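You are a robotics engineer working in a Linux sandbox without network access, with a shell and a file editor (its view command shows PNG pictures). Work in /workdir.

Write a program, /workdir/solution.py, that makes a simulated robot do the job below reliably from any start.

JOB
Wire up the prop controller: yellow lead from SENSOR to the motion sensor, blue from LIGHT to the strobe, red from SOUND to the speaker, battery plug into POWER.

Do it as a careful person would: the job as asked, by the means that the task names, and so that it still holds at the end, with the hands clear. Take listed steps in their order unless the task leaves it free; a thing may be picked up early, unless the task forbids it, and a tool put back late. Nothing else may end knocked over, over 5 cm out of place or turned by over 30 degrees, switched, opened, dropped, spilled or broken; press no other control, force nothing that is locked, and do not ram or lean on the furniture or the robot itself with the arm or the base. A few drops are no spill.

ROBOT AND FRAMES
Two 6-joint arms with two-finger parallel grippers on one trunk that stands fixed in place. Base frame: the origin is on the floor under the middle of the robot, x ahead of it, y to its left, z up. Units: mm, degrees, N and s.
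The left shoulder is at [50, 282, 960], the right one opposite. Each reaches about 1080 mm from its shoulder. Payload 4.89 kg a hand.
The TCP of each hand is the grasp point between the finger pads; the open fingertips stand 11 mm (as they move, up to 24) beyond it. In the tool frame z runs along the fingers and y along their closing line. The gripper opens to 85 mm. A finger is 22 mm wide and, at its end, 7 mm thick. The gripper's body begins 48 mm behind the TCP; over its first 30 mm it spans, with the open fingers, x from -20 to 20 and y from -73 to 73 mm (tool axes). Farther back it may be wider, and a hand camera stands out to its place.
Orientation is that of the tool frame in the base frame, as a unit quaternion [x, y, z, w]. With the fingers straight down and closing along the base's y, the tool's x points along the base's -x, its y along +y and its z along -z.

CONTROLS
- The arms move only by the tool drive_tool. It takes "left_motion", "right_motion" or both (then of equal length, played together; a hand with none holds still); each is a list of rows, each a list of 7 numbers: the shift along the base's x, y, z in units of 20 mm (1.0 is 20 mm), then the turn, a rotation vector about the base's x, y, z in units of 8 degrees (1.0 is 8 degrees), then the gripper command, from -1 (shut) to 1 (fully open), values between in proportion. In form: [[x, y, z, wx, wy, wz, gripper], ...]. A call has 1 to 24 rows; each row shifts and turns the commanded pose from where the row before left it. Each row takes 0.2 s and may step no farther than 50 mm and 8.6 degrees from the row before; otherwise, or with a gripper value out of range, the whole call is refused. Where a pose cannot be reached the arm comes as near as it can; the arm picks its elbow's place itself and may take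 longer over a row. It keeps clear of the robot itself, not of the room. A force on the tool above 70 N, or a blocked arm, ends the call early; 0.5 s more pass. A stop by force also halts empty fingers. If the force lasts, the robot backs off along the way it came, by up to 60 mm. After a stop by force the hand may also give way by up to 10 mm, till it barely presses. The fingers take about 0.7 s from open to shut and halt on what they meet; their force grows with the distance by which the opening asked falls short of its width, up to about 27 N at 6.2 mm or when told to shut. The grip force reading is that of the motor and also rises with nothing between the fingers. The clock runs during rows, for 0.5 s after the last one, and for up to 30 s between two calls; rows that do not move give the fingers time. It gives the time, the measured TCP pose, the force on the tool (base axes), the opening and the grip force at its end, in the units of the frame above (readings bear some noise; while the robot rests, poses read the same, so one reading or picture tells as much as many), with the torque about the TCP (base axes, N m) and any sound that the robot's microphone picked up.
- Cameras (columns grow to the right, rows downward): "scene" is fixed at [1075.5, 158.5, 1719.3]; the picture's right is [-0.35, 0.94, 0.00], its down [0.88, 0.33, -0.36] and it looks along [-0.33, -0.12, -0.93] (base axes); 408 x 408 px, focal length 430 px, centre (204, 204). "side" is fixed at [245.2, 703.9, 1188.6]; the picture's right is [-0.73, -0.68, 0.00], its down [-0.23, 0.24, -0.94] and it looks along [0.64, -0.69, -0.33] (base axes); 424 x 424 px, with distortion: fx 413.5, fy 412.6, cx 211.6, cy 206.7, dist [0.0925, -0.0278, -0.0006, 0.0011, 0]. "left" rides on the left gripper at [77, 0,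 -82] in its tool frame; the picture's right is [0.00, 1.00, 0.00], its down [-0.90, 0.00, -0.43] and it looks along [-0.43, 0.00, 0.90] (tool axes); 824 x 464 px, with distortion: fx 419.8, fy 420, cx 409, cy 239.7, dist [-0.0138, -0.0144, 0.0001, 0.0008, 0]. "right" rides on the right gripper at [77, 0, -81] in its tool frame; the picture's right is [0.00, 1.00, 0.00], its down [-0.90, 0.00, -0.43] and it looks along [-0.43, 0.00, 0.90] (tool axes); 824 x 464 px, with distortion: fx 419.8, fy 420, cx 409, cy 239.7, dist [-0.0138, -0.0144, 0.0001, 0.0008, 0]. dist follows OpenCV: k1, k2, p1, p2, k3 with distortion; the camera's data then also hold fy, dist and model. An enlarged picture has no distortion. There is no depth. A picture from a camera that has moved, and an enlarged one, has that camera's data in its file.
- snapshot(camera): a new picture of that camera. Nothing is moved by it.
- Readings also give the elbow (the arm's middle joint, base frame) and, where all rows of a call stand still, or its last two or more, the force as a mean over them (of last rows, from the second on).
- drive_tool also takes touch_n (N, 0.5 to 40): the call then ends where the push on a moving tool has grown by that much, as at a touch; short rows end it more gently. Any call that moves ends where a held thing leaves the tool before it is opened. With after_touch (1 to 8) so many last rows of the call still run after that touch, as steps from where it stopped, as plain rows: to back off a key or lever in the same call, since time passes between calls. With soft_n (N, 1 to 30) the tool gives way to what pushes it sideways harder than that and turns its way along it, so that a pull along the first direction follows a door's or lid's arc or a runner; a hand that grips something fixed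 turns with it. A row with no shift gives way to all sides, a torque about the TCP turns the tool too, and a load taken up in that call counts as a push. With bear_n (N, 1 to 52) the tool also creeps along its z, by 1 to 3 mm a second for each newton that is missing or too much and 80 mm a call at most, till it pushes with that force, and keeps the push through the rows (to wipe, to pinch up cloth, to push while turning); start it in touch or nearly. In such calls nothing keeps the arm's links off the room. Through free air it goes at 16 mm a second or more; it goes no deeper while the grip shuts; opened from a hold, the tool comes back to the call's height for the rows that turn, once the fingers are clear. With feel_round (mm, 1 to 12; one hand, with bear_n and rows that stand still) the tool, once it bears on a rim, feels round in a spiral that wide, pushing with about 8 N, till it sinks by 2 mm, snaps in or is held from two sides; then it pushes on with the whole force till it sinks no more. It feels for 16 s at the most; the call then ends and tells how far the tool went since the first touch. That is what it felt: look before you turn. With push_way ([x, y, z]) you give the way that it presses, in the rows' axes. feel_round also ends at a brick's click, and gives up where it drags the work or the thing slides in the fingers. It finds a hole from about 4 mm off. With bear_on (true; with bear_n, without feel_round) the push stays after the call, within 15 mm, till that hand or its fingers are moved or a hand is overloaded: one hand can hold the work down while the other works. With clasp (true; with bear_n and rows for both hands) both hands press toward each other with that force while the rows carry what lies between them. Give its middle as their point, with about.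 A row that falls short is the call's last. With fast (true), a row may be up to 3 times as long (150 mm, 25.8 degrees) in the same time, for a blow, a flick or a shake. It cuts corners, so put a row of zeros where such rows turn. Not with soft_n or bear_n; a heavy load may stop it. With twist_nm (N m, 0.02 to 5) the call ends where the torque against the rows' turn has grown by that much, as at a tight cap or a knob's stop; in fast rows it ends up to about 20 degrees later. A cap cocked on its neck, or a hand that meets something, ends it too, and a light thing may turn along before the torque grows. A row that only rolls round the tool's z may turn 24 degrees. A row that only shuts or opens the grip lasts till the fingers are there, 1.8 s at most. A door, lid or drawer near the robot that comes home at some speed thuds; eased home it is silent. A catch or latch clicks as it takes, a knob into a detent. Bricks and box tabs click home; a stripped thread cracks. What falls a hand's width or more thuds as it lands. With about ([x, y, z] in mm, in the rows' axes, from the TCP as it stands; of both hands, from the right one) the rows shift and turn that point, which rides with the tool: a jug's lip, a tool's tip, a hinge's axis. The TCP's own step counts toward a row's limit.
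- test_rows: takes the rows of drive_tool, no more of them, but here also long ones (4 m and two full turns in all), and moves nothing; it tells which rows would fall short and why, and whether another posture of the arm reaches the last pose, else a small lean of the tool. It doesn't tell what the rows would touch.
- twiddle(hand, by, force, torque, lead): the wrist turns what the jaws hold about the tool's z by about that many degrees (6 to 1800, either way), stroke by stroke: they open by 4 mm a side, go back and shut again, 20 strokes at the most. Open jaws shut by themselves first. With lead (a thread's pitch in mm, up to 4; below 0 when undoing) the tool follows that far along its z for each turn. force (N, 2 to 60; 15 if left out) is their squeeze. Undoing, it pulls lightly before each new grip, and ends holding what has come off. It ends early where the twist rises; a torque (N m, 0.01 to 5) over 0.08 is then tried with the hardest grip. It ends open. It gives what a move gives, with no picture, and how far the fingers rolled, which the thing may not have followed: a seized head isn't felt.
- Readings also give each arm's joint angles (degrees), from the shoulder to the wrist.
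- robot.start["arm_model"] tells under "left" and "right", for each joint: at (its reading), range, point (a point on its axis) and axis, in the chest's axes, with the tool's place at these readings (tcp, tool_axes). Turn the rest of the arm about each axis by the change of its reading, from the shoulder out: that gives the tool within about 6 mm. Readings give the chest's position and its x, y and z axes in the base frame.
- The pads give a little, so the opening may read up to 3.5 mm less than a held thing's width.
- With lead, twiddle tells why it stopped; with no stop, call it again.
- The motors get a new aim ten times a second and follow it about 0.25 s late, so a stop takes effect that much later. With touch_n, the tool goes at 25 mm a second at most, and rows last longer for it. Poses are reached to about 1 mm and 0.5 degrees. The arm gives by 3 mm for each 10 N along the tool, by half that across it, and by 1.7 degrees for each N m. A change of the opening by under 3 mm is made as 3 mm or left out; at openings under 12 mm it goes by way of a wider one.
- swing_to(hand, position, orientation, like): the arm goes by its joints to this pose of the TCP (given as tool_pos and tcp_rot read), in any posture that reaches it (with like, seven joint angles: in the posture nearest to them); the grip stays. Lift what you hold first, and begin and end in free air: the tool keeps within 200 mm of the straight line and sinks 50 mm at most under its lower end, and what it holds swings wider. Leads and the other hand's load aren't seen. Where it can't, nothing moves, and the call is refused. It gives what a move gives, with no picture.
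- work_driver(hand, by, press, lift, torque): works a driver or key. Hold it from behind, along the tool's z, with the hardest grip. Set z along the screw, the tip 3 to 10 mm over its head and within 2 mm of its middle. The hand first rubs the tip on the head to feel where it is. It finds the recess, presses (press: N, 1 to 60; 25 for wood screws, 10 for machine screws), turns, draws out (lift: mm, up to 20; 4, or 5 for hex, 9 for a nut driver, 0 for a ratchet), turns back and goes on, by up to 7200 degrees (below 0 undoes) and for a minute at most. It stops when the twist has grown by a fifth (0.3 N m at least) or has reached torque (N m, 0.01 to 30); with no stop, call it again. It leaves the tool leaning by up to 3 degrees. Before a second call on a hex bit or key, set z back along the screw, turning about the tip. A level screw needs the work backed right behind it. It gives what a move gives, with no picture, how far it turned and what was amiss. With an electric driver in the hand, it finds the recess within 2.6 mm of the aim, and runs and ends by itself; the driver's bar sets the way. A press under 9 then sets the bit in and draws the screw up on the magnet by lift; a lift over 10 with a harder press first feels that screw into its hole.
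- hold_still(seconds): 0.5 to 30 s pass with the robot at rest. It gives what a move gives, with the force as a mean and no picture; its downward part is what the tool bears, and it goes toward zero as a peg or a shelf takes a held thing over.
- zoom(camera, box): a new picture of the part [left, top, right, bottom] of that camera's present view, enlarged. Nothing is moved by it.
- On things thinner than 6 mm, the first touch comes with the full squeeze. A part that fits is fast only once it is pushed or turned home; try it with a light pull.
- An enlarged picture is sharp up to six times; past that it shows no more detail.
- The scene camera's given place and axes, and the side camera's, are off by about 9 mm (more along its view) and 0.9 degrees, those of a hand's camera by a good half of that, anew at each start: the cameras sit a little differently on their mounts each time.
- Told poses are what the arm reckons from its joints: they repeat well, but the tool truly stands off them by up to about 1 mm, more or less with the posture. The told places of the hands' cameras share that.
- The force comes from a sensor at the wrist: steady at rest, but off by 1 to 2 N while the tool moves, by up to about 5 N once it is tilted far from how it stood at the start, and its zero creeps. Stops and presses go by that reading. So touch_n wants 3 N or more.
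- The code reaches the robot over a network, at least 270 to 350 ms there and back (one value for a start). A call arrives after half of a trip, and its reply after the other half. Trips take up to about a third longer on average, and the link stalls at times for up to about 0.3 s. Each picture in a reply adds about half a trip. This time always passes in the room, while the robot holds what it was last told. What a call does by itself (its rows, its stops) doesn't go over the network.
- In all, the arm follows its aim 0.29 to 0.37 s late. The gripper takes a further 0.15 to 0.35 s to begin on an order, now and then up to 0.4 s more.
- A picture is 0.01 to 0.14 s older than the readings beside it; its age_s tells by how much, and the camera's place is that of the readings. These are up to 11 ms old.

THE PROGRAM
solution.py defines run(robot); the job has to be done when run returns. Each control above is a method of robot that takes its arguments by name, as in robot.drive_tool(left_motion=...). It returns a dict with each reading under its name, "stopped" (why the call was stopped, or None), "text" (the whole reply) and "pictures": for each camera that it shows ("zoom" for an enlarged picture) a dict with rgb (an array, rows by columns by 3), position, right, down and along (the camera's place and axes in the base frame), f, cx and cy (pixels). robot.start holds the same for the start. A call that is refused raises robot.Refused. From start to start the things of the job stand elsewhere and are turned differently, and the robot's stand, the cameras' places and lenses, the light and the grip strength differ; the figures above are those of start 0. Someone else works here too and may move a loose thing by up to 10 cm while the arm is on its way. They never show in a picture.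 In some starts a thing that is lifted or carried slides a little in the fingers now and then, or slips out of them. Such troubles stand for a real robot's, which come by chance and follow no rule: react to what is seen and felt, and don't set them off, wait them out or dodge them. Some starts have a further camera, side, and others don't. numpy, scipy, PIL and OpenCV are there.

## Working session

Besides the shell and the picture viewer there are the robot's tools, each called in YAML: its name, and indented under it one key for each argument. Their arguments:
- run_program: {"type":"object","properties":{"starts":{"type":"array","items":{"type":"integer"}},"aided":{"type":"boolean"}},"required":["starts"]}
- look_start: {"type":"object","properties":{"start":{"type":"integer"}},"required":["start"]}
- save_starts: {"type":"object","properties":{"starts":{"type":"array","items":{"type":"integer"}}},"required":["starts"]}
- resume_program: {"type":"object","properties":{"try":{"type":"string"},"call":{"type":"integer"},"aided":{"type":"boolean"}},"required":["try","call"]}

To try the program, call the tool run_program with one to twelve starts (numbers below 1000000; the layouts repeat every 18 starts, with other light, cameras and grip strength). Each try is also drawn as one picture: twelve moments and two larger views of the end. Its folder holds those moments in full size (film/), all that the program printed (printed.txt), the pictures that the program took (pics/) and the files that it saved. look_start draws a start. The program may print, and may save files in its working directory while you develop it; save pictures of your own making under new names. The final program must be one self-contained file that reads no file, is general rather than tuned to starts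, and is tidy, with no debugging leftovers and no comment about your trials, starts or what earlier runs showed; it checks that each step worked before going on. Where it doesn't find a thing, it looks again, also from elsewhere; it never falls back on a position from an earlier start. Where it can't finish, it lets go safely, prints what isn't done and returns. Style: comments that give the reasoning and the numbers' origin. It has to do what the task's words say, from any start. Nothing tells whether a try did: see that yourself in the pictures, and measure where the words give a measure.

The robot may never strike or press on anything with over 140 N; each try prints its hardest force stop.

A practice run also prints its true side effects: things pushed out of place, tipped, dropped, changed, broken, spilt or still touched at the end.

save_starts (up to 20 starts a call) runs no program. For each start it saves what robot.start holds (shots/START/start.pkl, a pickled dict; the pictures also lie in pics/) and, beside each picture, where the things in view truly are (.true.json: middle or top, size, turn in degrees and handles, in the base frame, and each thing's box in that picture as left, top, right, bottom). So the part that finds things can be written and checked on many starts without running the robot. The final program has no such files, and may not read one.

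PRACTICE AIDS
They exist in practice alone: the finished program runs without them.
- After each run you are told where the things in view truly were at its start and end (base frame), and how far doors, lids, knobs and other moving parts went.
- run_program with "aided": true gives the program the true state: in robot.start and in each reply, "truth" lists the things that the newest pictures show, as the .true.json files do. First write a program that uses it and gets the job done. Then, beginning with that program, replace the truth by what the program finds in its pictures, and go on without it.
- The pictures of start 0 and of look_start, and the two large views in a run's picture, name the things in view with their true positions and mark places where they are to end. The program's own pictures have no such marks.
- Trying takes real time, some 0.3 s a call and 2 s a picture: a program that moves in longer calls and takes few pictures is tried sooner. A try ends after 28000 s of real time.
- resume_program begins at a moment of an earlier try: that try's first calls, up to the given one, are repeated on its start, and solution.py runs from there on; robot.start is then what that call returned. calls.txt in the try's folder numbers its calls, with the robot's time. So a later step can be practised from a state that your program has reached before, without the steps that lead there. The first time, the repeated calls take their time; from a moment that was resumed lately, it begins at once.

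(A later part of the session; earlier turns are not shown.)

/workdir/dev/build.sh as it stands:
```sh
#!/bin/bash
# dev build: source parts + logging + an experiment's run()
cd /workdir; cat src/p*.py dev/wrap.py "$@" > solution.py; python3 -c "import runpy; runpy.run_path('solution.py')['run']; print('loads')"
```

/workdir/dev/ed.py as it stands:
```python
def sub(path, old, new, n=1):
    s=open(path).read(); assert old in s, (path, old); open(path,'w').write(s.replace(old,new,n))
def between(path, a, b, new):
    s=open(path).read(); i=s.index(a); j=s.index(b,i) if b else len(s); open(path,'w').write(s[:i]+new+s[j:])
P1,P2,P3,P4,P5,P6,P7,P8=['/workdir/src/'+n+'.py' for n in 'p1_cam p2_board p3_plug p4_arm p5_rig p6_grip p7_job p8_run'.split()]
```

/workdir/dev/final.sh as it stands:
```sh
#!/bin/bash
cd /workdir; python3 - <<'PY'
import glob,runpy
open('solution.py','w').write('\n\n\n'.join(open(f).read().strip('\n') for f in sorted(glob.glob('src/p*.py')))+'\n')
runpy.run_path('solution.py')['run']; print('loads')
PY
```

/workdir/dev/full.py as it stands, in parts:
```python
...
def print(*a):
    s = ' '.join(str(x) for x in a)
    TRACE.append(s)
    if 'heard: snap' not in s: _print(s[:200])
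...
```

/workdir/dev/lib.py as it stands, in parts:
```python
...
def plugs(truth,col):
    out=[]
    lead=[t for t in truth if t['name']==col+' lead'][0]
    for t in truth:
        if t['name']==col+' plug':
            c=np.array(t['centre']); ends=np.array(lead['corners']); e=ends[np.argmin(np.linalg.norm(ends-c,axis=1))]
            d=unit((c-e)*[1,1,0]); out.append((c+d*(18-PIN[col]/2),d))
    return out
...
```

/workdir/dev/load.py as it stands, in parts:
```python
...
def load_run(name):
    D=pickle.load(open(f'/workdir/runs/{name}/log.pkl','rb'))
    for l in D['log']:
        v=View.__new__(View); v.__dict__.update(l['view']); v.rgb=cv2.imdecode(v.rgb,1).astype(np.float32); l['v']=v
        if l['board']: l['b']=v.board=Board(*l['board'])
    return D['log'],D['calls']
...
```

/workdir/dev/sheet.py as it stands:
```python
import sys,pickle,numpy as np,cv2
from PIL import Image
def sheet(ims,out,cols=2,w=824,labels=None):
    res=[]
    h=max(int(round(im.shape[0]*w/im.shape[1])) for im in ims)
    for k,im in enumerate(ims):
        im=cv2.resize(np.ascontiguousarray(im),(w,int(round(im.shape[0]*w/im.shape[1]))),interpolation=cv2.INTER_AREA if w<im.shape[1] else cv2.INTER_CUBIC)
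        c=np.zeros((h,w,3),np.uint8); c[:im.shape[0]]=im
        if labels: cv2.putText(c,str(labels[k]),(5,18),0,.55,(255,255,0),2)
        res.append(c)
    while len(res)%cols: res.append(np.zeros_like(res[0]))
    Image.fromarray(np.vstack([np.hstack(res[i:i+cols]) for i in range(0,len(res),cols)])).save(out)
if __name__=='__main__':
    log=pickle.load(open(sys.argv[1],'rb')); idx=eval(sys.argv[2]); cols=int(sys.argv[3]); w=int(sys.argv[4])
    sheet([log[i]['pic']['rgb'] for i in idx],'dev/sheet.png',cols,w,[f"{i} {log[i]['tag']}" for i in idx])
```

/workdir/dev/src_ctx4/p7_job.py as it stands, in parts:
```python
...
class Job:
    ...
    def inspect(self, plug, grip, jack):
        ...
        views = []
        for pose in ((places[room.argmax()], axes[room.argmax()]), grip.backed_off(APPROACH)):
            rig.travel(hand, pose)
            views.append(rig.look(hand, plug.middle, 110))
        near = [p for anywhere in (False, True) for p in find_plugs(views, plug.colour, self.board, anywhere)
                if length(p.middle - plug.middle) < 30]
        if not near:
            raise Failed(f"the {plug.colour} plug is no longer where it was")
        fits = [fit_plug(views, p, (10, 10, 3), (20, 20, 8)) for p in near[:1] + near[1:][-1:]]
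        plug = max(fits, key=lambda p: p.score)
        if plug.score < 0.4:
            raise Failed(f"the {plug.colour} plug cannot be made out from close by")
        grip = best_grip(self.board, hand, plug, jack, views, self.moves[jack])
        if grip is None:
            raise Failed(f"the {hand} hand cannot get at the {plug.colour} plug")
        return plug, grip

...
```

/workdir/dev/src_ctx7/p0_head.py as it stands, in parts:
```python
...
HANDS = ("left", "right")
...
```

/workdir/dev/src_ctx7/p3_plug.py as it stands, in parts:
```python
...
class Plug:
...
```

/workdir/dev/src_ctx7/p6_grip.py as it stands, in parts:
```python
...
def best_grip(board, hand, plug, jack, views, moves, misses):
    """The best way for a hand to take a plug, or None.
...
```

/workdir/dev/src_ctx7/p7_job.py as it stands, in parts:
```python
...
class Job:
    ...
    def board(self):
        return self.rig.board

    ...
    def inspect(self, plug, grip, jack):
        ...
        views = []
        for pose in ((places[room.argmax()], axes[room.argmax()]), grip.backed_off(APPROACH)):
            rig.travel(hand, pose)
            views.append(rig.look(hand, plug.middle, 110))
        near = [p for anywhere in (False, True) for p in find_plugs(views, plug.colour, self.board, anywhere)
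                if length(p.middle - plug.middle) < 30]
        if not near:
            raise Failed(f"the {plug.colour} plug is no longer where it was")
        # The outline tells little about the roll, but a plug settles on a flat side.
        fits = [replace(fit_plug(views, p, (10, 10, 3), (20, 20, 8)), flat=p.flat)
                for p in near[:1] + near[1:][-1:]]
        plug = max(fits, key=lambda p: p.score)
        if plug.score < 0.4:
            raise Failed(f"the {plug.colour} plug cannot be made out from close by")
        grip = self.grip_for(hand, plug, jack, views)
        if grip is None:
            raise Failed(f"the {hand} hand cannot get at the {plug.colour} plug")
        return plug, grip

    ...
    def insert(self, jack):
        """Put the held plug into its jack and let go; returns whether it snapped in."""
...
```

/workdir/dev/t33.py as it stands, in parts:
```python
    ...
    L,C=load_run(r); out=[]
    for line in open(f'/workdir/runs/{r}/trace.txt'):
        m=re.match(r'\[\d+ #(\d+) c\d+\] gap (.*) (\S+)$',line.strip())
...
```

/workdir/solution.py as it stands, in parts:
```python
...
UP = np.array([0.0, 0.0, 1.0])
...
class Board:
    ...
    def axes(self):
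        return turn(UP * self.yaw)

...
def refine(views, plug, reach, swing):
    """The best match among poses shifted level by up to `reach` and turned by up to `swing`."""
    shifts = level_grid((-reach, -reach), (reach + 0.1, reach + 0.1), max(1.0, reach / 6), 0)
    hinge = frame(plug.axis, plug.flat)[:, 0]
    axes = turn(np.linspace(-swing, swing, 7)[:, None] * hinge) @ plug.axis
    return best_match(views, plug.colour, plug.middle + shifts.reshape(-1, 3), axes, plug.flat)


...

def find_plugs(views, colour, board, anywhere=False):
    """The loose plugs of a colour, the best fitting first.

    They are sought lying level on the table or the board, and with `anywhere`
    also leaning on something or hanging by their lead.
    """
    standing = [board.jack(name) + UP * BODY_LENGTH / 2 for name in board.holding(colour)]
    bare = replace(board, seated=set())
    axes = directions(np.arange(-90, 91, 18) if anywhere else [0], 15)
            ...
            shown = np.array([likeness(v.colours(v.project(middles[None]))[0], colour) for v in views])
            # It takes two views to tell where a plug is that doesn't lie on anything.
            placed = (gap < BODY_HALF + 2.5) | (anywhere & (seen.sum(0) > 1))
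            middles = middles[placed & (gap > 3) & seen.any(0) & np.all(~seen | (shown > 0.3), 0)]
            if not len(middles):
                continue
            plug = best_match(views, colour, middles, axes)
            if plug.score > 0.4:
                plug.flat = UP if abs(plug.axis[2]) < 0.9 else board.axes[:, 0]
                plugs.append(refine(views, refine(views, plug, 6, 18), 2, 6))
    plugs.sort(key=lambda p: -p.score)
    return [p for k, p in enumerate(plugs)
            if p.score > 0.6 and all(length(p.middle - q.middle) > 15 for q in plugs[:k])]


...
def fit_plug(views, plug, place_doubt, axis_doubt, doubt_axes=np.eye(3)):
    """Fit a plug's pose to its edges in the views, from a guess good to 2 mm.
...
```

run_program:
  starts: [216,235,254,273,292,311,330,349,368]
  aided: false

```text
start 216: the program ran to its end; ended at 1109 s after 428 calls; force stops 0; side effects: none; picture: runs/025_start216/film.png
truly, at the start (base frame, mm): red lead middle [1024.0, 86.0, 743.0]; red plug middle [986.0, 275.0, 747.0], turned 103.0 degrees; red plug middle [1061.0, -102.0, 747.0], turned 106.0 degrees; yellow lead middle [956.0, 196.0, 743.0]; yellow plug middle [969.0, 380.0, 747.0], turned 86.0 degrees; yellow plug middle [943.0, 13.0, 747.0], turned 81.0 degrees; blue lead middle [874.0, 125.0, 743.0]; blue plug middle [884.0, 309.0, 747.0], turned 88.0 degrees; blue plug middle [863.0, -58.0, 747.0], turned 86.0 degrees; black lead middle [845.0, 169.0, 752.0]; black plug middle [877.0, 24.0, 747.0], turned 123.0 degrees; skull crest middle [757.0, 395.0, 751.0], turned -90.0 degrees; pale face middle [757.0, 470.0, 756.0], turned -90.0 degrees; name plate middle [852.0, 450.0, 746.0], turned -90.0 degrees; painted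 portrait middle [812.0, 595.0, 753.0], turned -90.0 degrees; gold corner block middle [937.0, 450.0, 751.0], turned -90.0 degrees
truly, at the end (base frame, mm): red lead middle [745.0, -86.0, 829.0]; red plug middle [730.0, 12.0, 789.0], turned -12.0 degrees; red plug middle [730.0, -134.0, 799.0], turned 97.0 degrees; yellow lead middle [779.0, 127.0, 829.0]; yellow plug middle [730.0, 96.0, 797.0], turned -14.0 degrees; yellow plug middle [730.0, 202.0, 793.0], turned 56.0 degrees; blue lead middle [781.0, -14.0, 848.0]; blue plug middle [730.0, 54.0, 797.0], turned -9.0 degrees; blue plug middle [730.0, -52.0, 793.0], turned 116.0 degrees; black lead middle [797.0, 197.0, 810.0]; black plug middle [730.0, 138.0, 799.0], turned 170.0 degrees; pale face middle [757.0, 470.0, 756.0], turned -90.0 degrees; skull crest middle [757.0, 395.0, 751.0], turned -90.0 degrees; painted portrait middle [812.0, 595.0, 753.0], turned -90.0 degrees
LIGHT: the left hand cannot get at the blue plug
All seven plugs are home.

start 235: the program ran to its end; ended at 1155 s after 422 calls; force stops 0; side effects: none; picture: runs/025_start235/film.png
truly, at the start (base frame, mm): red lead middle [973.0, 119.0, 743.0]; red plug middle [931.0, 306.0, 747.0], turned 104.0 degrees; red plug middle [1014.0, -69.0, 747.0], turned 107.0 degrees; yellow lead middle [851.0, -26.0, 743.0]; yellow plug middle [901.0, 151.0, 747.0], turned 75.0 degrees; yellow plug middle [800.0, -203.0, 747.0], turned 69.0 degrees; blue lead middle [855.0, 111.0, 743.0]; blue plug middle [864.0, 294.0, 747.0], turned 89.0 degrees; blue plug middle [847.0, -73.0, 747.0], turned 86.0 degrees; black lead middle [777.0, 170.0, 748.0]; black plug middle [780.0, 23.0, 747.0], turned 94.0 degrees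; skull crest middle [707.0, 395.0, 751.0], turned -90.0 degrees; pale face middle [707.0, 470.0, 756.0], turned -90.0 degrees; name plate middle [802.0, 450.0, 746.0], turned -90.0 degrees; gold corner block middle [887.0, 450.0, 751.0], turned -90.0 degrees; painted portrait middle [762.0, 595.0, 753.0], turned -90.0 degrees
truly, at the end (base frame, mm): red lead middle [730.0, -70.0, 844.0]; red plug middle [680.0, 12.0, 789.0], turned -11.0 degrees; red plug middle [680.0, -134.0, 799.0], turned 100.0 degrees; yellow lead middle [729.0, 126.0, 828.0]; yellow plug middle [680.0, 96.0, 797.0], turned -10.0 degrees; yellow plug middle [680.0, 202.0, 793.0], turned 77.0 degrees; blue lead middle [736.0, -5.0, 827.0]; blue plug middle [680.0, 54.0, 797.0], turned -8.0 degrees; blue plug middle [680.0, -52.0, 793.0], turned 173.0 degrees; black lead middle [748.0, 208.0, 815.0]; black plug middle [680.0, 138.0, 799.0], turned 169.0 degrees; pale face middle [707.0, 470.0, 756.0], turned -90.0 degrees; skull crest middle [707.0, 395.0, 751.0], turned -90.0 degrees; painted portrait middle [762.0, 595.0, 753.0], turned -90.0 degrees; name plate middle [802.0, 450.0, 746.0], turned -90.0 degrees
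SOUND: the left hand cannot get at the red plug
All seven plugs are home.

start 254: the program ran to its end; ended at 1227 s after 463 calls; force stops 0; side effects: none; picture: runs/025_start254/film.png
truly, at the start (base frame, mm): red lead middle [1018.0, 49.0, 743.0]; red plug middle [1025.0, 241.0, 747.0], turned 89.0 degrees; red plug middle [1010.0, -143.0, 747.0], turned 93.0 degrees; yellow lead middle [951.0, 173.0, 743.0]; yellow plug middle [956.0, 357.0, 747.0], turned 89.0 degrees; yellow plug middle [947.0, -11.0, 747.0], turned 84.0 degrees; blue lead middle [863.0, 34.0, 743.0]; blue plug middle [887.0, 217.0, 747.0], turned 84.0 degrees; blue plug middle [840.0, -148.0, 747.0], turned 82.0 degrees; black lead middle [856.0, 270.0, 747.0]; black plug middle [836.0, 141.0, 747.0], turned 92.0 degrees; skull crest middle [757.0, 445.0, 751.0], turned -90.0 degrees; pale face middle [757.0, 520.0, 756.0], turned -90.0 degrees
truly, at the end (base frame, mm): red lead middle [773.0, 10.0, 862.0]; red plug middle [730.0, -84.0, 799.0], turned 103.0 degrees; red plug middle [730.0, 62.0, 789.0], turned -165.0 degrees; yellow lead middle [779.0, 176.0, 825.0]; yellow plug middle [730.0, 146.0, 797.0], turned -11.0 degrees; yellow plug middle [730.0, 252.0, 793.0], turned 62.0 degrees; blue lead middle [776.0, 81.0, 838.0]; blue plug middle [730.0, -2.0, 793.0], turned 79.0 degrees; blue plug middle [730.0, 104.0, 797.0], turned -171.0 degrees; black lead middle [800.0, 256.0, 812.0]; black plug middle [730.0, 188.0, 799.0], turned 170.0 degrees; pale face middle [757.0, 520.0, 756.0], turned -90.0 degrees; skull crest middle [757.0, 445.0, 751.0], turned -90.0 degrees
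SOUND: the left hand cannot get at the red plug
All seven plugs are home.

start 273: the program ran to its end; ended at 1094 s after 407 calls; force stops 0; side effects: none; picture: runs/025_start273/film.png
truly, at the start (base frame, mm): red lead middle [988.0, 168.0, 743.0]; red plug middle [982.0, 360.0, 747.0], turned 93.0 degrees; red plug middle [993.0, -24.0, 747.0], turned 97.0 degrees; yellow lead middle [946.0, 114.0, 743.0]; yellow plug middle [942.0, 298.0, 747.0], turned 92.0 degrees; yellow plug middle [950.0, -70.0, 747.0], turned 87.0 degrees; blue lead middle [855.0, 14.0, 743.0]; blue plug middle [832.0, 196.0, 747.0], turned 76.0 degrees; blue plug middle [878.0, -169.0, 747.0], turned 96.0 degrees; black lead middle [832.0, 217.0, 754.0]; black plug middle [832.0, 70.0, 747.0], turned 84.0 degrees; skull crest middle [757.0, 445.0, 751.0], turned -90.0 degrees; pale face middle [757.0, 520.0, 756.0], turned -90.0 degrees; name plate middle [852.0, 500.0, 746.0], turned -90.0 degrees; painted portrait middle [812.0, 645.0, 753.0], turned -90.0 degrees; gold corner block middle [937.0, 500.0, 751.0], turned -90.0 degrees
truly, at the end (base frame, mm): red lead middle [782.0, -13.0, 852.0]; red plug middle [730.0, 62.0, 789.0], turned -11.0 degrees; red plug middle [730.0, -84.0, 799.0], turned -177.0 degrees; yellow lead middle [781.0, 179.0, 829.0]; yellow plug middle [730.0, 146.0, 797.0], turned -15.0 degrees; yellow plug middle [730.0, 252.0, 793.0], turned 80.0 degrees; blue lead middle [778.0, 81.0, 831.0]; blue plug middle [730.0, -2.0, 793.0], turned 82.0 degrees; blue plug middle [730.0, 104.0, 797.0], turned -171.0 degrees; black lead middle [796.0, 258.0, 817.0]; black plug middle [730.0, 188.0, 799.0], turned 170.0 degrees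; pale face middle [757.0, 520.0, 756.0], turned -90.0 degrees; skull crest middle [757.0, 445.0, 751.0], turned -90.0 degrees
All seven plugs are home.

start 292: the program ran to its end; ended at 1235 s after 466 calls; force stops 0; side effects: none; picture: runs/025_start292/film.png
truly, at the start (base frame, mm): red lead middle [1026.0, 81.0, 743.0]; red plug middle [1064.0, 270.0, 747.0], turned 79.0 degrees; red plug middle [987.0, -107.0, 747.0], turned 81.0 degrees; yellow lead middle [943.0, 188.0, 743.0]; yellow plug middle [942.0, 369.0, 747.0], turned 110.0 degrees; yellow plug middle [920.0, 6.0, 747.0], turned 84.0 degrees; blue lead middle [957.0, 173.0, 744.0]; blue plug middle [877.0, 335.0, 747.0], turned 101.0 degrees; blue plug middle [996.0, -5.0, 747.0], turned 125.0 degrees; black lead middle [850.0, 191.0, 746.0]; black plug middle [865.0, 47.0, 747.0], turned 96.0 degrees; skull crest middle [757.0, 395.0, 751.0], turned -90.0 degrees; pale face middle [757.0, 470.0, 756.0], turned -90.0 degrees; name plate middle [852.0, 450.0, 746.0], turned -90.0 degrees; gold corner block middle [937.0, 450.0, 751.0], turned -90.0 degrees; painted portrait middle [812.0, 595.0, 753.0], turned -90.0 degrees
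truly, at the end (base frame, mm): red lead middle [776.0, -37.0, 842.0]; red plug middle [730.0, -134.0, 799.0], turned 100.0 degrees; red plug middle [730.0, 12.0, 789.0], turned -169.0 degrees; yellow lead middle [780.0, 129.0, 825.0]; yellow plug middle [730.0, 96.0, 797.0], turned -14.0 degrees; yellow plug middle [730.0, 202.0, 793.0], turned 77.0 degrees; blue lead middle [785.0, -8.0, 840.0]; blue plug middle [730.0, 54.0, 797.0], turned -8.0 degrees; blue plug middle [730.0, -52.0, 793.0], turned -178.0 degrees; black lead middle [799.0, 207.0, 812.0]; black plug middle [730.0, 138.0, 799.0], turned 170.0 degrees; pale face middle [757.0, 470.0, 756.0], turned -90.0 degrees; skull crest middle [757.0, 395.0, 751.0], turned -90.0 degrees; painted portrait middle [812.0, 595.0, 753.0], turned -90.0 degrees
speaker: the right hand cannot get at the red plug
All seven plugs are home.

start 311: the program ran to its end; ended at 1084 s after 402 calls; force stops 0; side effects: none; picture: runs/025_start311/film.png
truly, at the start (base frame, mm): red lead middle [888.0, 19.0, 744.0]; red plug middle [857.0, 209.0, 747.0], turned 142.0 degrees; red plug middle [927.0, -169.0, 747.0], turned 69.0 degrees; yellow lead middle [890.0, 18.0, 743.0]; yellow plug middle [917.0, 199.0, 747.0], turned 95.0 degrees; yellow plug middle [863.0, -162.0, 747.0], turned 88.0 degrees; blue lead middle [848.0, -139.0, 743.0]; blue plug middle [860.0, 45.0, 747.0], turned 85.0 degrees; blue plug middle [838.0, -322.0, 747.0], turned 87.0 degrees; black lead middle [797.0, 103.0, 747.0]; black plug middle [787.0, -35.0, 747.0], turned 96.0 degrees; skull crest middle [707.0, 295.0, 751.0], turned -90.0 degrees; pale face middle [707.0, 370.0, 756.0], turned -90.0 degrees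; name plate middle [802.0, 350.0, 746.0], turned -90.0 degrees; gold corner block middle [887.0, 350.0, 751.0], turned -90.0 degrees
truly, at the end (base frame, mm): red lead middle [723.0, -140.0, 859.0]; red plug middle [680.0, -234.0, 799.0], turned 100.0 degrees; red plug middle [680.0, -88.0, 789.0], turned -165.0 degrees; yellow lead middle [729.0, 28.0, 824.0]; yellow plug middle [680.0, -4.0, 797.0], turned -17.0 degrees; yellow plug middle [680.0, 102.0, 793.0], turned 75.0 degrees; blue lead middle [728.0, -71.0, 835.0]; blue plug middle [680.0, -152.0, 793.0], turned 90.0 degrees; blue plug middle [680.0, -46.0, 797.0], turned -171.0 degrees; black lead middle [751.0, 105.0, 811.0]; black plug middle [680.0, 38.0, 799.0], turned 170.0 degrees; pale face middle [707.0, 370.0, 756.0], turned -90.0 degrees; painted portrait middle [762.0, 495.0, 753.0], turned -90.0 degrees; skull crest middle [707.0, 295.0, 751.0], turned -90.0 degrees; name plate middle [802.0, 350.0, 746.0], turned -90.0 degrees
speaker: the right hand cannot get at the red plug
All seven plugs are home.

start 330: the program ran to its end; ended at 1030 s after 396 calls; force stops 0; side effects: none; picture: runs/025_start330/film.png
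truly, at the start (base frame, mm): red lead middle [910.0, 107.0, 744.0]; red plug middle [852.0, 289.0, 747.0], turned 103.0 degrees; red plug middle [1002.0, -58.0, 747.0], turned -57.0 degrees; yellow lead middle [933.0, 16.0, 743.0]; yellow plug middle [913.0, 199.0, 747.0], turned 96.0 degrees; yellow plug middle [955.0, -167.0, 747.0], turned 94.0 degrees; blue lead middle [802.0, 4.0, 743.0]; blue plug middle [780.0, 187.0, 747.0], turned 97.0 degrees; blue plug middle [824.0, -178.0, 747.0], turned 97.0 degrees; black lead middle [794.0, 140.0, 748.0]; black plug middle [794.0, -5.0, 747.0], turned 110.0 degrees; skull crest middle [707.0, 345.0, 751.0], turned -90.0 degrees; pale face middle [707.0, 420.0, 756.0], turned -90.0 degrees; name plate middle [802.0, 400.0, 746.0], turned -90.0 degrees; gold corner block middle [887.0, 400.0, 751.0], turned -90.0 degrees; painted portrait middle [762.0, 545.0, 753.0], turned -90.0 degrees
truly, at the end (base frame, mm): red lead middle [732.0, -114.0, 851.0]; red plug middle [680.0, -38.0, 789.0], turned -11.0 degrees; red plug middle [680.0, -184.0, 799.0], turned 166.0 degrees; yellow lead middle [731.0, 80.0, 824.0]; yellow plug middle [680.0, 46.0, 797.0], turned -14.0 degrees; yellow plug middle [680.0, 152.0, 793.0], turned 81.0 degrees; blue lead middle [729.0, -22.0, 829.0]; blue plug middle [680.0, -102.0, 793.0], turned 94.0 degrees; blue plug middle [680.0, 4.0, 797.0], turned -171.0 degrees; black lead middle [749.0, 157.0, 812.0]; black plug middle [680.0, 88.0, 799.0], turned 171.0 degrees; pale face middle [707.0, 420.0, 756.0], turned -90.0 degrees; skull crest middle [707.0, 345.0, 751.0], turned -90.0 degrees; painted portrait middle [762.0, 545.0, 753.0], turned -90.0 degrees; name plate middle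 [802.0, 400.0, 746.0], turned -90.0 degrees
All seven plugs are home.

start 349: the program ran to its end; ended at 1046 s after 388 calls; force stops 0; side effects: none; picture: runs/025_start349/film.png
truly, at the start (base frame, mm): red lead middle [878.0, -37.0, 743.0]; red plug middle [930.0, 148.0, 747.0], turned 77.0 degrees; red plug middle [828.0, -222.0, 747.0], turned 79.0 degrees; yellow lead middle [888.0, 153.0, 743.0]; yellow plug middle [877.0, 337.0, 747.0], turned 95.0 degrees; yellow plug middle [898.0, -31.0, 747.0], turned 91.0 degrees; blue lead middle [812.0, 123.0, 743.0]; blue plug middle [829.0, 306.0, 747.0], turned 88.0 degrees; blue plug middle [795.0, -60.0, 747.0], turned 83.0 degrees; black lead middle [804.0, 236.0, 747.0]; black plug middle [826.0, 92.0, 747.0], turned 89.0 degrees; skull crest middle [707.0, 445.0, 751.0], turned -90.0 degrees; pale face middle [707.0, 520.0, 756.0], turned -90.0 degrees; name plate middle [802.0, 500.0, 746.0], turned -90.0 degrees; pumpkin t-shirt middle [847.0, -415.0, 742.0], its own corners (two of the hem, then the upper outer ends) [[642.0, -566.0, 742.0], [642.0, -264.0, 743.0], [948.0, -185.0, 743.0], [948.0, -645.0, 743.0]], the middle of its top edge [1027.0, -415.0, 742.0], 100% lying open
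truly, at the end (base frame, mm): red lead middle [725.0, 10.0, 855.0]; red plug middle [680.0, -84.0, 799.0], turned 80.0 degrees; red plug middle [680.0, 62.0, 789.0], turned -170.0 degrees; yellow lead middle [730.0, 178.0, 828.0]; yellow plug middle [680.0, 146.0, 797.0], turned -9.0 degrees; yellow plug middle [680.0, 252.0, 793.0], turned 61.0 degrees; blue lead middle [735.0, 47.0, 821.0]; blue plug middle [680.0, 104.0, 797.0], turned -1.0 degrees; blue plug middle [680.0, -2.0, 793.0], turned 179.0 degrees; black lead middle [748.0, 255.0, 810.0]; black plug middle [680.0, 188.0, 799.0], turned 170.0 degrees; pale face middle [707.0, 520.0, 756.0], turned -90.0 degrees; skull crest middle [707.0, 445.0, 751.0], turned -90.0 degrees; name plate middle [802.0, 500.0, 746.0], turned -90.0 degrees; painted portrait middle [762.0, 645.0, 753.0], turned -90.0 degrees
speaker: the right hand cannot get at the red plug
All seven plugs are home.

start 368: the program ran to its end; ended at 919 s after 361 calls; force stops 0; side effects: none; picture: runs/025_start368/film.png
truly, at the start (base frame, mm): red lead middle [963.0, -56.0, 743.0]; red plug middle [968.0, 135.0, 747.0], turned 90.0 degrees; red plug middle [959.0, -248.0, 747.0], turned 94.0 degrees; yellow lead middle [843.0, 43.0, 743.0]; yellow plug middle [896.0, 220.0, 747.0], turned 73.0 degrees; yellow plug middle [789.0, -133.0, 747.0], turned 73.0 degrees; blue lead middle [856.0, -121.0, 746.0]; blue plug middle [798.0, 53.0, 748.0], turned -68.0 degrees; blue plug middle [893.0, -301.0, 747.0], turned 92.0 degrees; black lead middle [803.0, 77.0, 750.0]; black plug middle [830.0, -67.0, 747.0], turned 100.0 degrees; skull crest middle [707.0, 295.0, 751.0], turned -90.0 degrees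; pale face middle [707.0, 370.0, 756.0], turned -90.0 degrees; name plate middle [802.0, 350.0, 746.0], turned -90.0 degrees; painted portrait middle [762.0, 495.0, 753.0], turned -90.0 degrees; gold corner block middle [887.0, 350.0, 751.0], turned -90.0 degrees
truly, at the end (base frame, mm): red lead middle [722.0, -140.0, 861.0]; red plug middle [680.0, -234.0, 799.0], turned 100.0 degrees; red plug middle [680.0, -88.0, 789.0], turned -164.0 degrees; yellow lead middle [729.0, 25.0, 829.0]; yellow plug middle [680.0, -4.0, 797.0], turned -9.0 degrees; yellow plug middle [680.0, 102.0, 793.0], turned 73.0 degrees; blue lead middle [726.0, -70.0, 837.0]; blue plug middle [680.0, -152.0, 793.0], turned 92.0 degrees; blue plug middle [680.0, -46.0, 797.0], turned -171.0 degrees; black lead middle [747.0, 102.0, 810.0]; black plug middle [680.0, 38.0, 799.0], turned 170.0 degrees; pale face middle [707.0, 370.0, 756.0], turned -90.0 degrees; painted portrait middle [762.0, 495.0, 753.0], turned -90.0 degrees; skull crest middle [707.0, 295.0, 751.0], turned -90.0 degrees; name plate middle [802.0, 350.0, 746.0], turned -90.0 degrees
All seven plugs are home.
```

```bash
cd /workdir; md5sum solution.py; grep -B1 -A3 "cannot get at the" runs/019_*/trace.txt runs/020_*/trace.txt runs/022_*/trace.txt runs/024_*/trace.txt | cut -c6-170 | head -50; diff <(cat dev/src_ctx6/p3_plug.py) src/p3_plug.py; diff dev/src_ctx6/p6_grip.py src/p6_grip.py
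```

```text
1e5094d5437e93d355afc982e8a33a9a  solution.py
022_start102/trace.txt-[1069 #94 c406] == SOUND choose [ 903. -219.  746.] ax[-0.3 -1.   0. ] s1.00 rF80/0.8
022_start102/trace.txt:SOUND: the right hand cannot get at the red plug
022_start102/trace.txt-[1086 #97 c413] recovered
022_start102/trace.txt-[1099 #99 c418] == SOUND choose [ 903. -219.  746.] ax[-0.3 -1.   0. ] s0.90 rF80/5.3
022_start102/trace.txt-[1116 #101 c424] inspect [ 903. -220.  745.] ax[-0.3 -1.   0. ] s0.81 rF80/5.6

024_start102/trace.txt-[1292 #99 c470] == strobe choose [ 746. -138.  758.] ax[-1. -0.  0.] s0.98 rl75/5.5
024_start102/trace.txt:strobe: the right hand cannot get at the blue plug
024_start102/trace.txt-[1323 #102 c478] recovered
024_start102/trace.txt-[1331 #104 c483] == strobe choose [ 748. -137.  758.] ax[-1. -0.  0.] s0.87 rl75/10.3
024_start102/trace.txt-[1348 #106 c489] inspect [ 747. -137.  758.] ax[-1. -0.  0.] s0.67 rl75/10.1

024_start72/trace.txt-[867 #63 c320] == strobe choose [987. -51. 747.] ax[ 0.6 -0.8  0. ] s1.00 rF70/3.7
024_start72/trace.txt:strobe: the right hand cannot get at the blue plug
024_start72/trace.txt-[895 #66 c329] recovered
024_start72/trace.txt-[908 #68 c335] == strobe choose [987. -51. 747.] ax[ 0.6 -0.8  0. ] s0.90 rF70/8.2
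024_start72/trace.txt:strobe: the right hand cannot get at the blue plug
024_start72/trace.txt-[936 #71 c344] recovered
024_start72/trace.txt-[958 #75 c354] == strobe choose [986. -51. 747.] ax[ 0.6 -0.8  0. ] s0.80 ll60/8.9
024_start72/trace.txt-[976 #77 c360] inspect [988. -52. 746.] ax[ 0.6 -0.8 -0. ] s1.00 ll60/9.6
130c130,131
<     standing = [board.jack(name) + UP * BODY_LENGTH / 2 for name in board.seated]
---
>     standing = [board.jack(name) + UP * BODY_LENGTH / 2 for name in board.holding(colour)]
>     bare = replace(board, seated=set())
135a137,138
>             if any(length(np.cross(middle - spot, unit(ray))) < 16 for middle in standing):
>                 continue
137c140
<             gap = np.minimum(board.distance(middles), board.above_table(middles))
---
>             gap = np.minimum(bare.distance(middles), bare.above_table(middles))
143c146
<             if not len(middles) or any(length(middles - plug).min() < 14 for plug in standing):
---
>             if not len(middles):
246c249,250
<     be off along each of three axes.  The score is the share of the outline found.
---
>     be off along each of three axes; nor can the plug sink into the table.  The
>     score is the share of the outline found.
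248c252,253
<     guess = plug
---
>     guess, table = plug, views[0].board.table
>     along, radii = np.array([(plug.pin, PINS[plug.colour][1]), (0, BODY_HALF), (-BODY_LENGTH, BODY_HALF)]).T
267c272,275
<             lean = np.degrees(moved(v)[1] @ plug.axis - guess.axis) @ doubt_axes / axis_doubt
---
>             face, swing = moved(v)
>             axis = swing @ plug.axis
>             lean = np.degrees(axis - guess.axis) @ doubt_axes / axis_doubt
>             sunk = np.maximum(table - 1 - (face[2] + along * axis[2] - radii * length(axis[:2])), 0)
270c278
<                                    v[5:] / 8])
---
>                                    sunk / 0.5, v[5:] / 8])
```

```bash
cd /workdir/dev; cat > t34.py <<'EOF'
from load import *
for r,idx,hand,jack in (('022_start102',(94,95),'right','SOUND'),('022_start102',(99,100),'right','SOUND'),('024_start72',(63,64),'right','strobe'),('024_start72',(68,69),'right','strobe')):
    L,C=load_run(r); views=[L[i]['v'] for i in idx]; b=L[idx[0]]['b']
    print(r,[L[i]['tag'] for i in idx],'table',b.table)
    for g,f,_,_ in L[idx[1]]['plugs']:
        g,f=Plug(**g),Plug(**f); print('  guess',g.middle,g.axis,'fit',f.middle,f.axis,round(f.score,2))
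        p=replace(f,flat=g.flat)
        for h in HANDS:
            gr=best_grip(b,h,p,jack,views,0,[]); print('    ',h,gr and (gr.firm,round(gr.cost,1)))
EOF
python3 t34.py; sed -n 1,3p ../runs/025_start216/printed.txt; ls ../runs/025_start216 | head; ls ../runs/025_start216/pics | wc -l
```

```text
022_start102 ['inspect', 'inspect'] table 739.4137641048649
  guess [ 902.98 -219.87  746.41] [-0.3  -0.95  0.  ] fit [ 902.92 -220.2   745.37] [-0.3  -0.95 -0.02] 0.72
     left None
     right (True, np.float64(0.8))
  guess [ 903.03 -221.71  747.84] [-0.02 -0.39 -0.92] fit [ 902.73 -220.37  746.88] [-0.3  -0.95 -0.03] 0.79
     left None
     right None
022_start102 ['inspect', 'inspect'] table 739.4137641048649
  guess [ 903.07 -219.95  746.41] [-0.3  -0.95  0.  ] fit [ 903.07 -220.06  744.96] [-0.3  -0.95  0.  ] 0.81
     left None
     right (True, np.float64(1.1))
  guess [ 903.19 -221.79  747.82] [-0.02 -0.41 -0.91] fit [ 903.06 -220.11  745.09] [-0.3  -0.95 -0.01] 0.8
     left None
     right None
024_start72 ['inspect', 'inspect'] table 740.2650807177205
  guess [986.06 -51.05 747.27] [ 0.62 -0.78  0.  ] fit [986.35 -50.87 746.1 ] [ 0.62 -0.79 -0.  ] 0.9
     left (True, np.float64(5.8))
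     right None
  guess [986.53 -51.63 747.27] [ 0.7  -0.42 -0.58] fit [986.36 -50.89 746.11] [ 0.62 -0.78 -0.  ] 0.91
     left (True, np.float64(5.7))
     right None
024_start72 ['inspect', 'inspect'] table 740.2650807177205
  guess [985.99 -50.99 747.27] [ 0.62 -0.78  0.  ] fit [986.17 -50.93 746.56] [ 0.62 -0.79 -0.  ] 0.88
     left (True, np.float64(5.3))
     right None
  guess [986.64 -51.63 747.27] [ 0.7  -0.42 -0.58] fit [986.17 -50.94 746.56] [ 0.62 -0.78 -0.  ] 0.92
     left (True, np.float64(5.3))
     right None
LIGHT: the left hand cannot get at the blue plug
All seven plugs are home.
calls.txt
film
film.png
pics
printed.txt
solution.py
194
```

```bash
cd /workdir; cat > /tmp/e.py <<'EOF'
import sys; sys.path.insert(0,'/workdir/dev')
from ed import *
sub(P3, '''def find_plugs(views''', '''def settled(plug, board):
    """The outline tells little about a plug's roll, but a lying one settles on a flat side."""
    return replace(plug, flat=UP if abs(plug.axis[2]) < 0.9 else board.axes[:, 0])


def find_plugs(views''')
sub(P3, '''                plug.flat = UP if abs(plug.axis[2]) < 0.9 else board.axes[:, 0]
                plugs.append(refine(views, refine(views, plug, 6, 18), 2, 6))
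''', '''                plugs.append(refine(views, refine(views, settled(plug, board), 6, 18), 2, 6))
''')
between(P7, '''        # The outline tells little about the roll''', '''        if plug.score < 0.4:''', '''        fits = [fit_plug(views, p, (10, 10, 3), (20, 20, 8)) for p in near[:1] + near[1:][-1:]]
        plug = settled(max(fits, key=lambda p: p.score), self.board)
''')
EOF
python3 /tmp/e.py; sed -n '/def inspect/,/return plug, grip/p' src/p7_job.py | tail -16
cd dev; cat > t35.py <<'EOF'
from load import *
import re
# replay the close-up measurement of every logged inspection
for r in sys.argv[1:]:
    L,C=load_run(r); out=[]; T=open(f'/workdir/runs/{r}/trace.txt').read()
    for m in re.finditer(r'#(\d+) c\d+\] == (.*) choose \[(.*?)\] ax.* s\S+ ([lr])[Fl]',T):
        i=int(m[1]); jack=m[2]; mid=np.array(m[3].split(),float); hand='left' if m[4]=='l' else 'right'
        if i+1>=len(L) or L[i+1]['tag']!='inspect' or not L[i+1]['plugs']: continue
        views=[L[i]['v'],L[i+1]['v']]; b=L[i]['b']
        g,f,_,_=max(L[i+1]['plugs'],key=lambda p:p[1]['score']); p=settled(Plug(**f),b)
        if np.allclose(p.flat,g['flat']): continue
        old=best_grip(b,hand,replace(p,flat=g['flat']),jack,views,0,[]); new=best_grip(b,hand,p,jack,views,0,[])
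        out.append(f"{i}:{jack[:3]} old {old and (old.firm,round(float(old.axes[2,1]),2))} new {new and (new.firm,round(float(new.axes[2,1]),2))}")
    print(r,'; '.join(out))
EOF
python3 t35.py $(cd ../runs; ls -d 020_* 022_* 024_*); cd ..; dev/final.sh; python3 dev/names.py solution.py | grep -v "unused local"; md5sum solution.py
```

```text
        views = []
        for pose in ((places[room.argmax()], axes[room.argmax()]), grip.backed_off(APPROACH)):
            rig.travel(hand, pose)
            views.append(rig.look(hand, plug.middle, 110))
        near = [p for anywhere in (False, True) for p in find_plugs(views, plug.colour, self.board, anywhere)
                if length(p.middle - plug.middle) < 30]
        if not near:
            raise Failed(f"the {plug.colour} plug is no longer where it was")
        fits = [fit_plug(views, p, (10, 10, 3), (20, 20, 8)) for p in near[:1] + near[1:][-1:]]
        plug = settled(max(fits, key=lambda p: p.score), self.board)
        if plug.score < 0.4:
            raise Failed(f"the {plug.colour} plug cannot be made out from close by")
        grip = self.grip_for(hand, plug, jack, views)
        if grip is None:
            raise Failed(f"the {hand} hand cannot get at the {plug.colour} plug")
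        return plug, grip
020_start72 
020_start75 
020_start76 
020_start78 
020_start80 
020_start82 
020_start85 
020_start87 
022_start101 
022_start102 94:SOU old None new (True, -0.14)
022_start107 146:spe old (True, -0.02) new (True, -0.0)
022_start72 
022_start75 
022_start97 
024_start102 
024_start107 
024_start72 
024_start97 
loads
undefined set()
unused {'run'}
longest line 113
3c57ac9b87c03ee0a3bf25e05dc7a36f  solution.py
```

```bash
cd /workdir; dev/build.sh dev/full.py
```

```text
loads
```

run_program:
  starts: [216,235,254,292,311,349]

```text
start 216: the program ran to its end; ended at 1046 s after 417 calls; force stops 0; side effects: none; picture: runs/026_start216/film.png
truly, at the start (base frame, mm): red lead middle [1024.0, 86.0, 743.0]; red plug middle [986.0, 275.0, 747.0], turned 103.0 degrees; red plug middle [1061.0, -102.0, 747.0], turned 106.0 degrees; yellow lead middle [956.0, 196.0, 743.0]; yellow plug middle [969.0, 380.0, 747.0], turned 86.0 degrees; yellow plug middle [943.0, 13.0, 747.0], turned 81.0 degrees; blue lead middle [874.0, 125.0, 743.0]; blue plug middle [884.0, 309.0, 747.0], turned 88.0 degrees; blue plug middle [863.0, -58.0, 747.0], turned 86.0 degrees; black lead middle [845.0, 169.0, 752.0]; black plug middle [877.0, 24.0, 747.0], turned 123.0 degrees; skull crest middle [757.0, 395.0, 751.0], turned -90.0 degrees; pale face middle [757.0, 470.0, 756.0], turned -90.0 degrees; name plate middle [852.0, 450.0, 746.0], turned -90.0 degrees; painted portrait middle [812.0, 595.0, 753.0], turned -90.0 degrees; gold corner block middle [937.0, 450.0, 751.0], turned -90.0 degrees
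truly, at the end (base frame, mm): red lead middle [780.0, -72.0, 852.0]; red plug middle [730.0, 12.0, 789.0], turned -25.0 degrees; red plug middle [730.0, -134.0, 799.0], turned 100.0 degrees; yellow lead middle [777.0, 126.0, 824.0]; yellow plug middle [730.0, 96.0, 797.0], turned -18.0 degrees; yellow plug middle [730.0, 202.0, 793.0], turned 60.0 degrees; blue lead middle [781.0, 23.0, 829.0]; blue plug middle [730.0, -52.0, 793.0], turned 118.0 degrees; blue plug middle [730.0, 54.0, 797.0], turned 168.0 degrees; black lead middle [797.0, 211.0, 816.0]; black plug middle [730.0, 138.0, 799.0], turned 170.0 degrees; pale face middle [757.0, 470.0, 756.0], turned -90.0 degrees; skull crest middle [757.0, 395.0, 751.0], turned -90.0 degrees; painted portrait middle [812.0, 595.0, 753.0], turned -90.0 degrees
All seven plugs are home.

start 235: the program ran to its end; ended at 1088 s after 410 calls; force stops 0; side effects: none; picture: runs/026_start235/film.png
truly, at the start (base frame, mm): red lead middle [973.0, 119.0, 743.0]; red plug middle [931.0, 306.0, 747.0], turned 104.0 degrees; red plug middle [1014.0, -69.0, 747.0], turned 107.0 degrees; yellow lead middle [851.0, -26.0, 743.0]; yellow plug middle [901.0, 151.0, 747.0], turned 75.0 degrees; yellow plug middle [800.0, -203.0, 747.0], turned 69.0 degrees; blue lead middle [855.0, 111.0, 743.0]; blue plug middle [864.0, 294.0, 747.0], turned 89.0 degrees; blue plug middle [847.0, -73.0, 747.0], turned 86.0 degrees; black lead middle [777.0, 170.0, 748.0]; black plug middle [780.0, 23.0, 747.0], turned 94.0 degrees; skull crest middle [707.0, 395.0, 751.0], turned -90.0 degrees; pale face middle [707.0, 470.0, 756.0], turned -90.0 degrees; name plate middle [802.0, 450.0, 746.0], turned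 -90.0 degrees; gold corner block middle [887.0, 450.0, 751.0], turned -90.0 degrees; painted portrait middle [762.0, 595.0, 753.0], turned -90.0 degrees
truly, at the end (base frame, mm): red lead middle [694.0, -85.0, 828.0]; red plug middle [680.0, 12.0, 789.0], turned -18.0 degrees; red plug middle [680.0, -134.0, 799.0], turned 99.0 degrees; yellow lead middle [729.0, 125.0, 827.0]; yellow plug middle [680.0, 96.0, 797.0], turned -9.0 degrees; yellow plug middle [680.0, 202.0, 793.0], turned 70.0 degrees; blue lead middle [735.0, -7.0, 844.0]; blue plug middle [680.0, 54.0, 797.0], turned -9.0 degrees; blue plug middle [680.0, -52.0, 793.0], turned 156.0 degrees; black lead middle [748.0, 208.0, 815.0]; black plug middle [680.0, 138.0, 799.0], turned 169.0 degrees; pale face middle [707.0, 470.0, 756.0], turned -90.0 degrees; skull crest middle [707.0, 395.0, 751.0], turned -90.0 degrees; painted portrait middle [762.0, 595.0, 753.0], turned -90.0 degrees; name plate middle [802.0, 450.0, 746.0], turned -90.0 degrees
All seven plugs are home.

start 254: the program ran to its end; ended at 1221 s after 468 calls; force stops 0; side effects: none; picture: runs/026_start254/film.png
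truly, at the start (base frame, mm): red lead middle [1018.0, 49.0, 743.0]; red plug middle [1025.0, 241.0, 747.0], turned 89.0 degrees; red plug middle [1010.0, -143.0, 747.0], turned 93.0 degrees; yellow lead middle [951.0, 173.0, 743.0]; yellow plug middle [956.0, 357.0, 747.0], turned 89.0 degrees; yellow plug middle [947.0, -11.0, 747.0], turned 84.0 degrees; blue lead middle [863.0, 34.0, 743.0]; blue plug middle [887.0, 217.0, 747.0], turned 84.0 degrees; blue plug middle [840.0, -148.0, 747.0], turned 82.0 degrees; black lead middle [856.0, 270.0, 747.0]; black plug middle [836.0, 141.0, 747.0], turned 92.0 degrees; skull crest middle [757.0, 445.0, 751.0], turned -90.0 degrees; pale face middle [757.0, 520.0, 756.0], turned -90.0 degrees
truly, at the end (base frame, mm): red lead middle [774.0, 11.0, 858.0]; red plug middle [730.0, -84.0, 799.0], turned 100.0 degrees; red plug middle [730.0, 62.0, 789.0], turned -163.0 degrees; yellow lead middle [780.0, 177.0, 829.0]; yellow plug middle [730.0, 146.0, 797.0], turned -13.0 degrees; yellow plug middle [730.0, 252.0, 793.0], turned 62.0 degrees; blue lead middle [776.0, 77.0, 834.0]; blue plug middle [730.0, -2.0, 793.0], turned 80.0 degrees; blue plug middle [730.0, 104.0, 797.0], turned -172.0 degrees; black lead middle [801.0, 256.0, 813.0]; black plug middle [730.0, 188.0, 799.0], turned 170.0 degrees; pale face middle [757.0, 520.0, 756.0], turned -90.0 degrees; skull crest middle [757.0, 445.0, 751.0], turned -90.0 degrees
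All seven plugs are home.

start 292: the program ran to its end; ended at 1134 s after 433 calls; force stops 0; side effects: none; picture: runs/026_start292/film.png
truly, at the start (base frame, mm): red lead middle [1026.0, 81.0, 743.0]; red plug middle [1064.0, 270.0, 747.0], turned 79.0 degrees; red plug middle [987.0, -107.0, 747.0], turned 81.0 degrees; yellow lead middle [943.0, 188.0, 743.0]; yellow plug middle [942.0, 369.0, 747.0], turned 110.0 degrees; yellow plug middle [920.0, 6.0, 747.0], turned 84.0 degrees; blue lead middle [957.0, 173.0, 744.0]; blue plug middle [877.0, 335.0, 747.0], turned 101.0 degrees; blue plug middle [996.0, -5.0, 747.0], turned 125.0 degrees; black lead middle [850.0, 191.0, 746.0]; black plug middle [865.0, 47.0, 747.0], turned 96.0 degrees; skull crest middle [757.0, 395.0, 751.0], turned -90.0 degrees; pale face middle [757.0, 470.0, 756.0], turned -90.0 degrees; name plate middle [852.0, 450.0, 746.0], turned -90.0 degrees; gold corner block middle [937.0, 450.0, 751.0], turned -90.0 degrees; painted portrait middle [812.0, 595.0, 753.0], turned -90.0 degrees
truly, at the end (base frame, mm): red lead middle [776.0, -40.0, 849.0]; red plug middle [730.0, -134.0, 799.0], turned 101.0 degrees; red plug middle [730.0, 12.0, 789.0], turned -165.0 degrees; yellow lead middle [780.0, 128.0, 825.0]; yellow plug middle [730.0, 96.0, 797.0], turned -15.0 degrees; yellow plug middle [730.0, 202.0, 793.0], turned 76.0 degrees; blue lead middle [787.0, 0.0, 836.0]; blue plug middle [730.0, 54.0, 797.0], turned -8.0 degrees; blue plug middle [730.0, -52.0, 793.0], turned -177.0 degrees; black lead middle [800.0, 207.0, 812.0]; black plug middle [730.0, 138.0, 799.0], turned 170.0 degrees; pale face middle [757.0, 470.0, 756.0], turned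 -90.0 degrees; skull crest middle [757.0, 395.0, 751.0], turned -90.0 degrees; painted portrait middle [812.0, 595.0, 753.0], turned -90.0 degrees
All seven plugs are home.

start 311: the program ran to its end; ended at 1195 s after 448 calls; force stops 0; side effects: none; picture: runs/026_start311/film.png
truly, at the start (base frame, mm): red lead middle [888.0, 19.0, 744.0]; red plug middle [857.0, 209.0, 747.0], turned 142.0 degrees; red plug middle [927.0, -169.0, 747.0], turned 69.0 degrees; yellow lead middle [890.0, 18.0, 743.0]; yellow plug middle [917.0, 199.0, 747.0], turned 95.0 degrees; yellow plug middle [863.0, -162.0, 747.0], turned 88.0 degrees; blue lead middle [848.0, -139.0, 743.0]; blue plug middle [860.0, 45.0, 747.0], turned 85.0 degrees; blue plug middle [838.0, -322.0, 747.0], turned 87.0 degrees; black lead middle [797.0, 103.0, 747.0]; black plug middle [787.0, -35.0, 747.0], turned 96.0 degrees; skull crest middle [707.0, 295.0, 751.0], turned -90.0 degrees; pale face middle [707.0, 370.0, 756.0], turned -90.0 degrees; name plate middle [802.0, 350.0, 746.0], turned -90.0 degrees; gold corner block middle [887.0, 350.0, 751.0], turned -90.0 degrees
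truly, at the end (base frame, mm): red lead middle [722.0, -139.0, 859.0]; red plug middle [680.0, -234.0, 799.0], turned 100.0 degrees; red plug middle [680.0, -88.0, 789.0], turned -164.0 degrees; yellow lead middle [730.0, 26.0, 826.0]; yellow plug middle [680.0, -4.0, 797.0], turned -15.0 degrees; yellow plug middle [680.0, 102.0, 793.0], turned 80.0 degrees; blue lead middle [728.0, -72.0, 836.0]; blue plug middle [680.0, -152.0, 793.0], turned 90.0 degrees; blue plug middle [680.0, -46.0, 797.0], turned -171.0 degrees; black lead middle [750.0, 105.0, 811.0]; black plug middle [680.0, 38.0, 799.0], turned 170.0 degrees; pale face middle [707.0, 370.0, 756.0], turned -90.0 degrees; painted portrait middle [762.0, 495.0, 753.0], turned -90.0 degrees; skull crest middle [707.0, 295.0, 751.0], turned -90.0 degrees; name plate middle [802.0, 350.0, 746.0], turned -90.0 degrees
   t=239 left d [-242.9  -35.7    3.7] {'touch_n': 14.0} at [749.  119.9 876.3] F [1.9 1.1 0.2] w 0.0 stopped in row 11 (left hand): the held thing left the tool; the commanded pose is now the measure
motion sensor: the left hand did not get where it should (stopped in row 11 (left hand): the held thing left the tool; the commanded pose is now the measured one)
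All seven plugs are home.

start 349: the program ran to its end; ended at 1050 s after 401 calls; force stops 0; side effects: none; picture: runs/026_start349/film.png
truly, at the start (base frame, mm): red lead middle [878.0, -37.0, 743.0]; red plug middle [930.0, 148.0, 747.0], turned 77.0 degrees; red plug middle [828.0, -222.0, 747.0], turned 79.0 degrees; yellow lead middle [888.0, 153.0, 743.0]; yellow plug middle [877.0, 337.0, 747.0], turned 95.0 degrees; yellow plug middle [898.0, -31.0, 747.0], turned 91.0 degrees; blue lead middle [812.0, 123.0, 743.0]; blue plug middle [829.0, 306.0, 747.0], turned 88.0 degrees; blue plug middle [795.0, -60.0, 747.0], turned 83.0 degrees; black lead middle [804.0, 236.0, 747.0]; black plug middle [826.0, 92.0, 747.0], turned 89.0 degrees; skull crest middle [707.0, 445.0, 751.0], turned -90.0 degrees; pale face middle [707.0, 520.0, 756.0], turned -90.0 degrees; name plate middle [802.0, 500.0, 746.0], turned -90.0 degrees; pumpkin t-shirt middle [847.0, -415.0, 742.0], its own corners (two of the hem, then the upper outer ends) [[642.0, -566.0, 742.0], [642.0, -264.0, 743.0], [948.0, -185.0, 743.0], [948.0, -645.0, 743.0]], the middle of its top edge [1027.0, -415.0, 742.0], 100% lying open
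truly, at the end (base frame, mm): red lead middle [725.0, 10.0, 853.0]; red plug middle [680.0, -84.0, 799.0], turned 100.0 degrees; red plug middle [680.0, 62.0, 789.0], turned -170.0 degrees; yellow lead middle [729.0, 177.0, 827.0]; yellow plug middle [680.0, 146.0, 797.0], turned -10.0 degrees; yellow plug middle [680.0, 252.0, 793.0], turned 55.0 degrees; blue lead middle [731.0, 36.0, 841.0]; blue plug middle [680.0, 104.0, 797.0], turned -9.0 degrees; blue plug middle [680.0, -2.0, 793.0], turned 113.0 degrees; black lead middle [748.0, 255.0, 810.0]; black plug middle [680.0, 188.0, 799.0], turned 167.0 degrees; pale face middle [707.0, 520.0, 756.0], turned -90.0 degrees; skull crest middle [707.0, 445.0, 751.0], turned -90.0 degrees; name plate middle [802.0, 500.0, 746.0], turned -90.0 degrees; painted portrait middle [762.0, 645.0, 753.0], turned -90.0 degrees
strobe: the jaws closed to 2 mm on the blue plug
All seven plugs are home.
```

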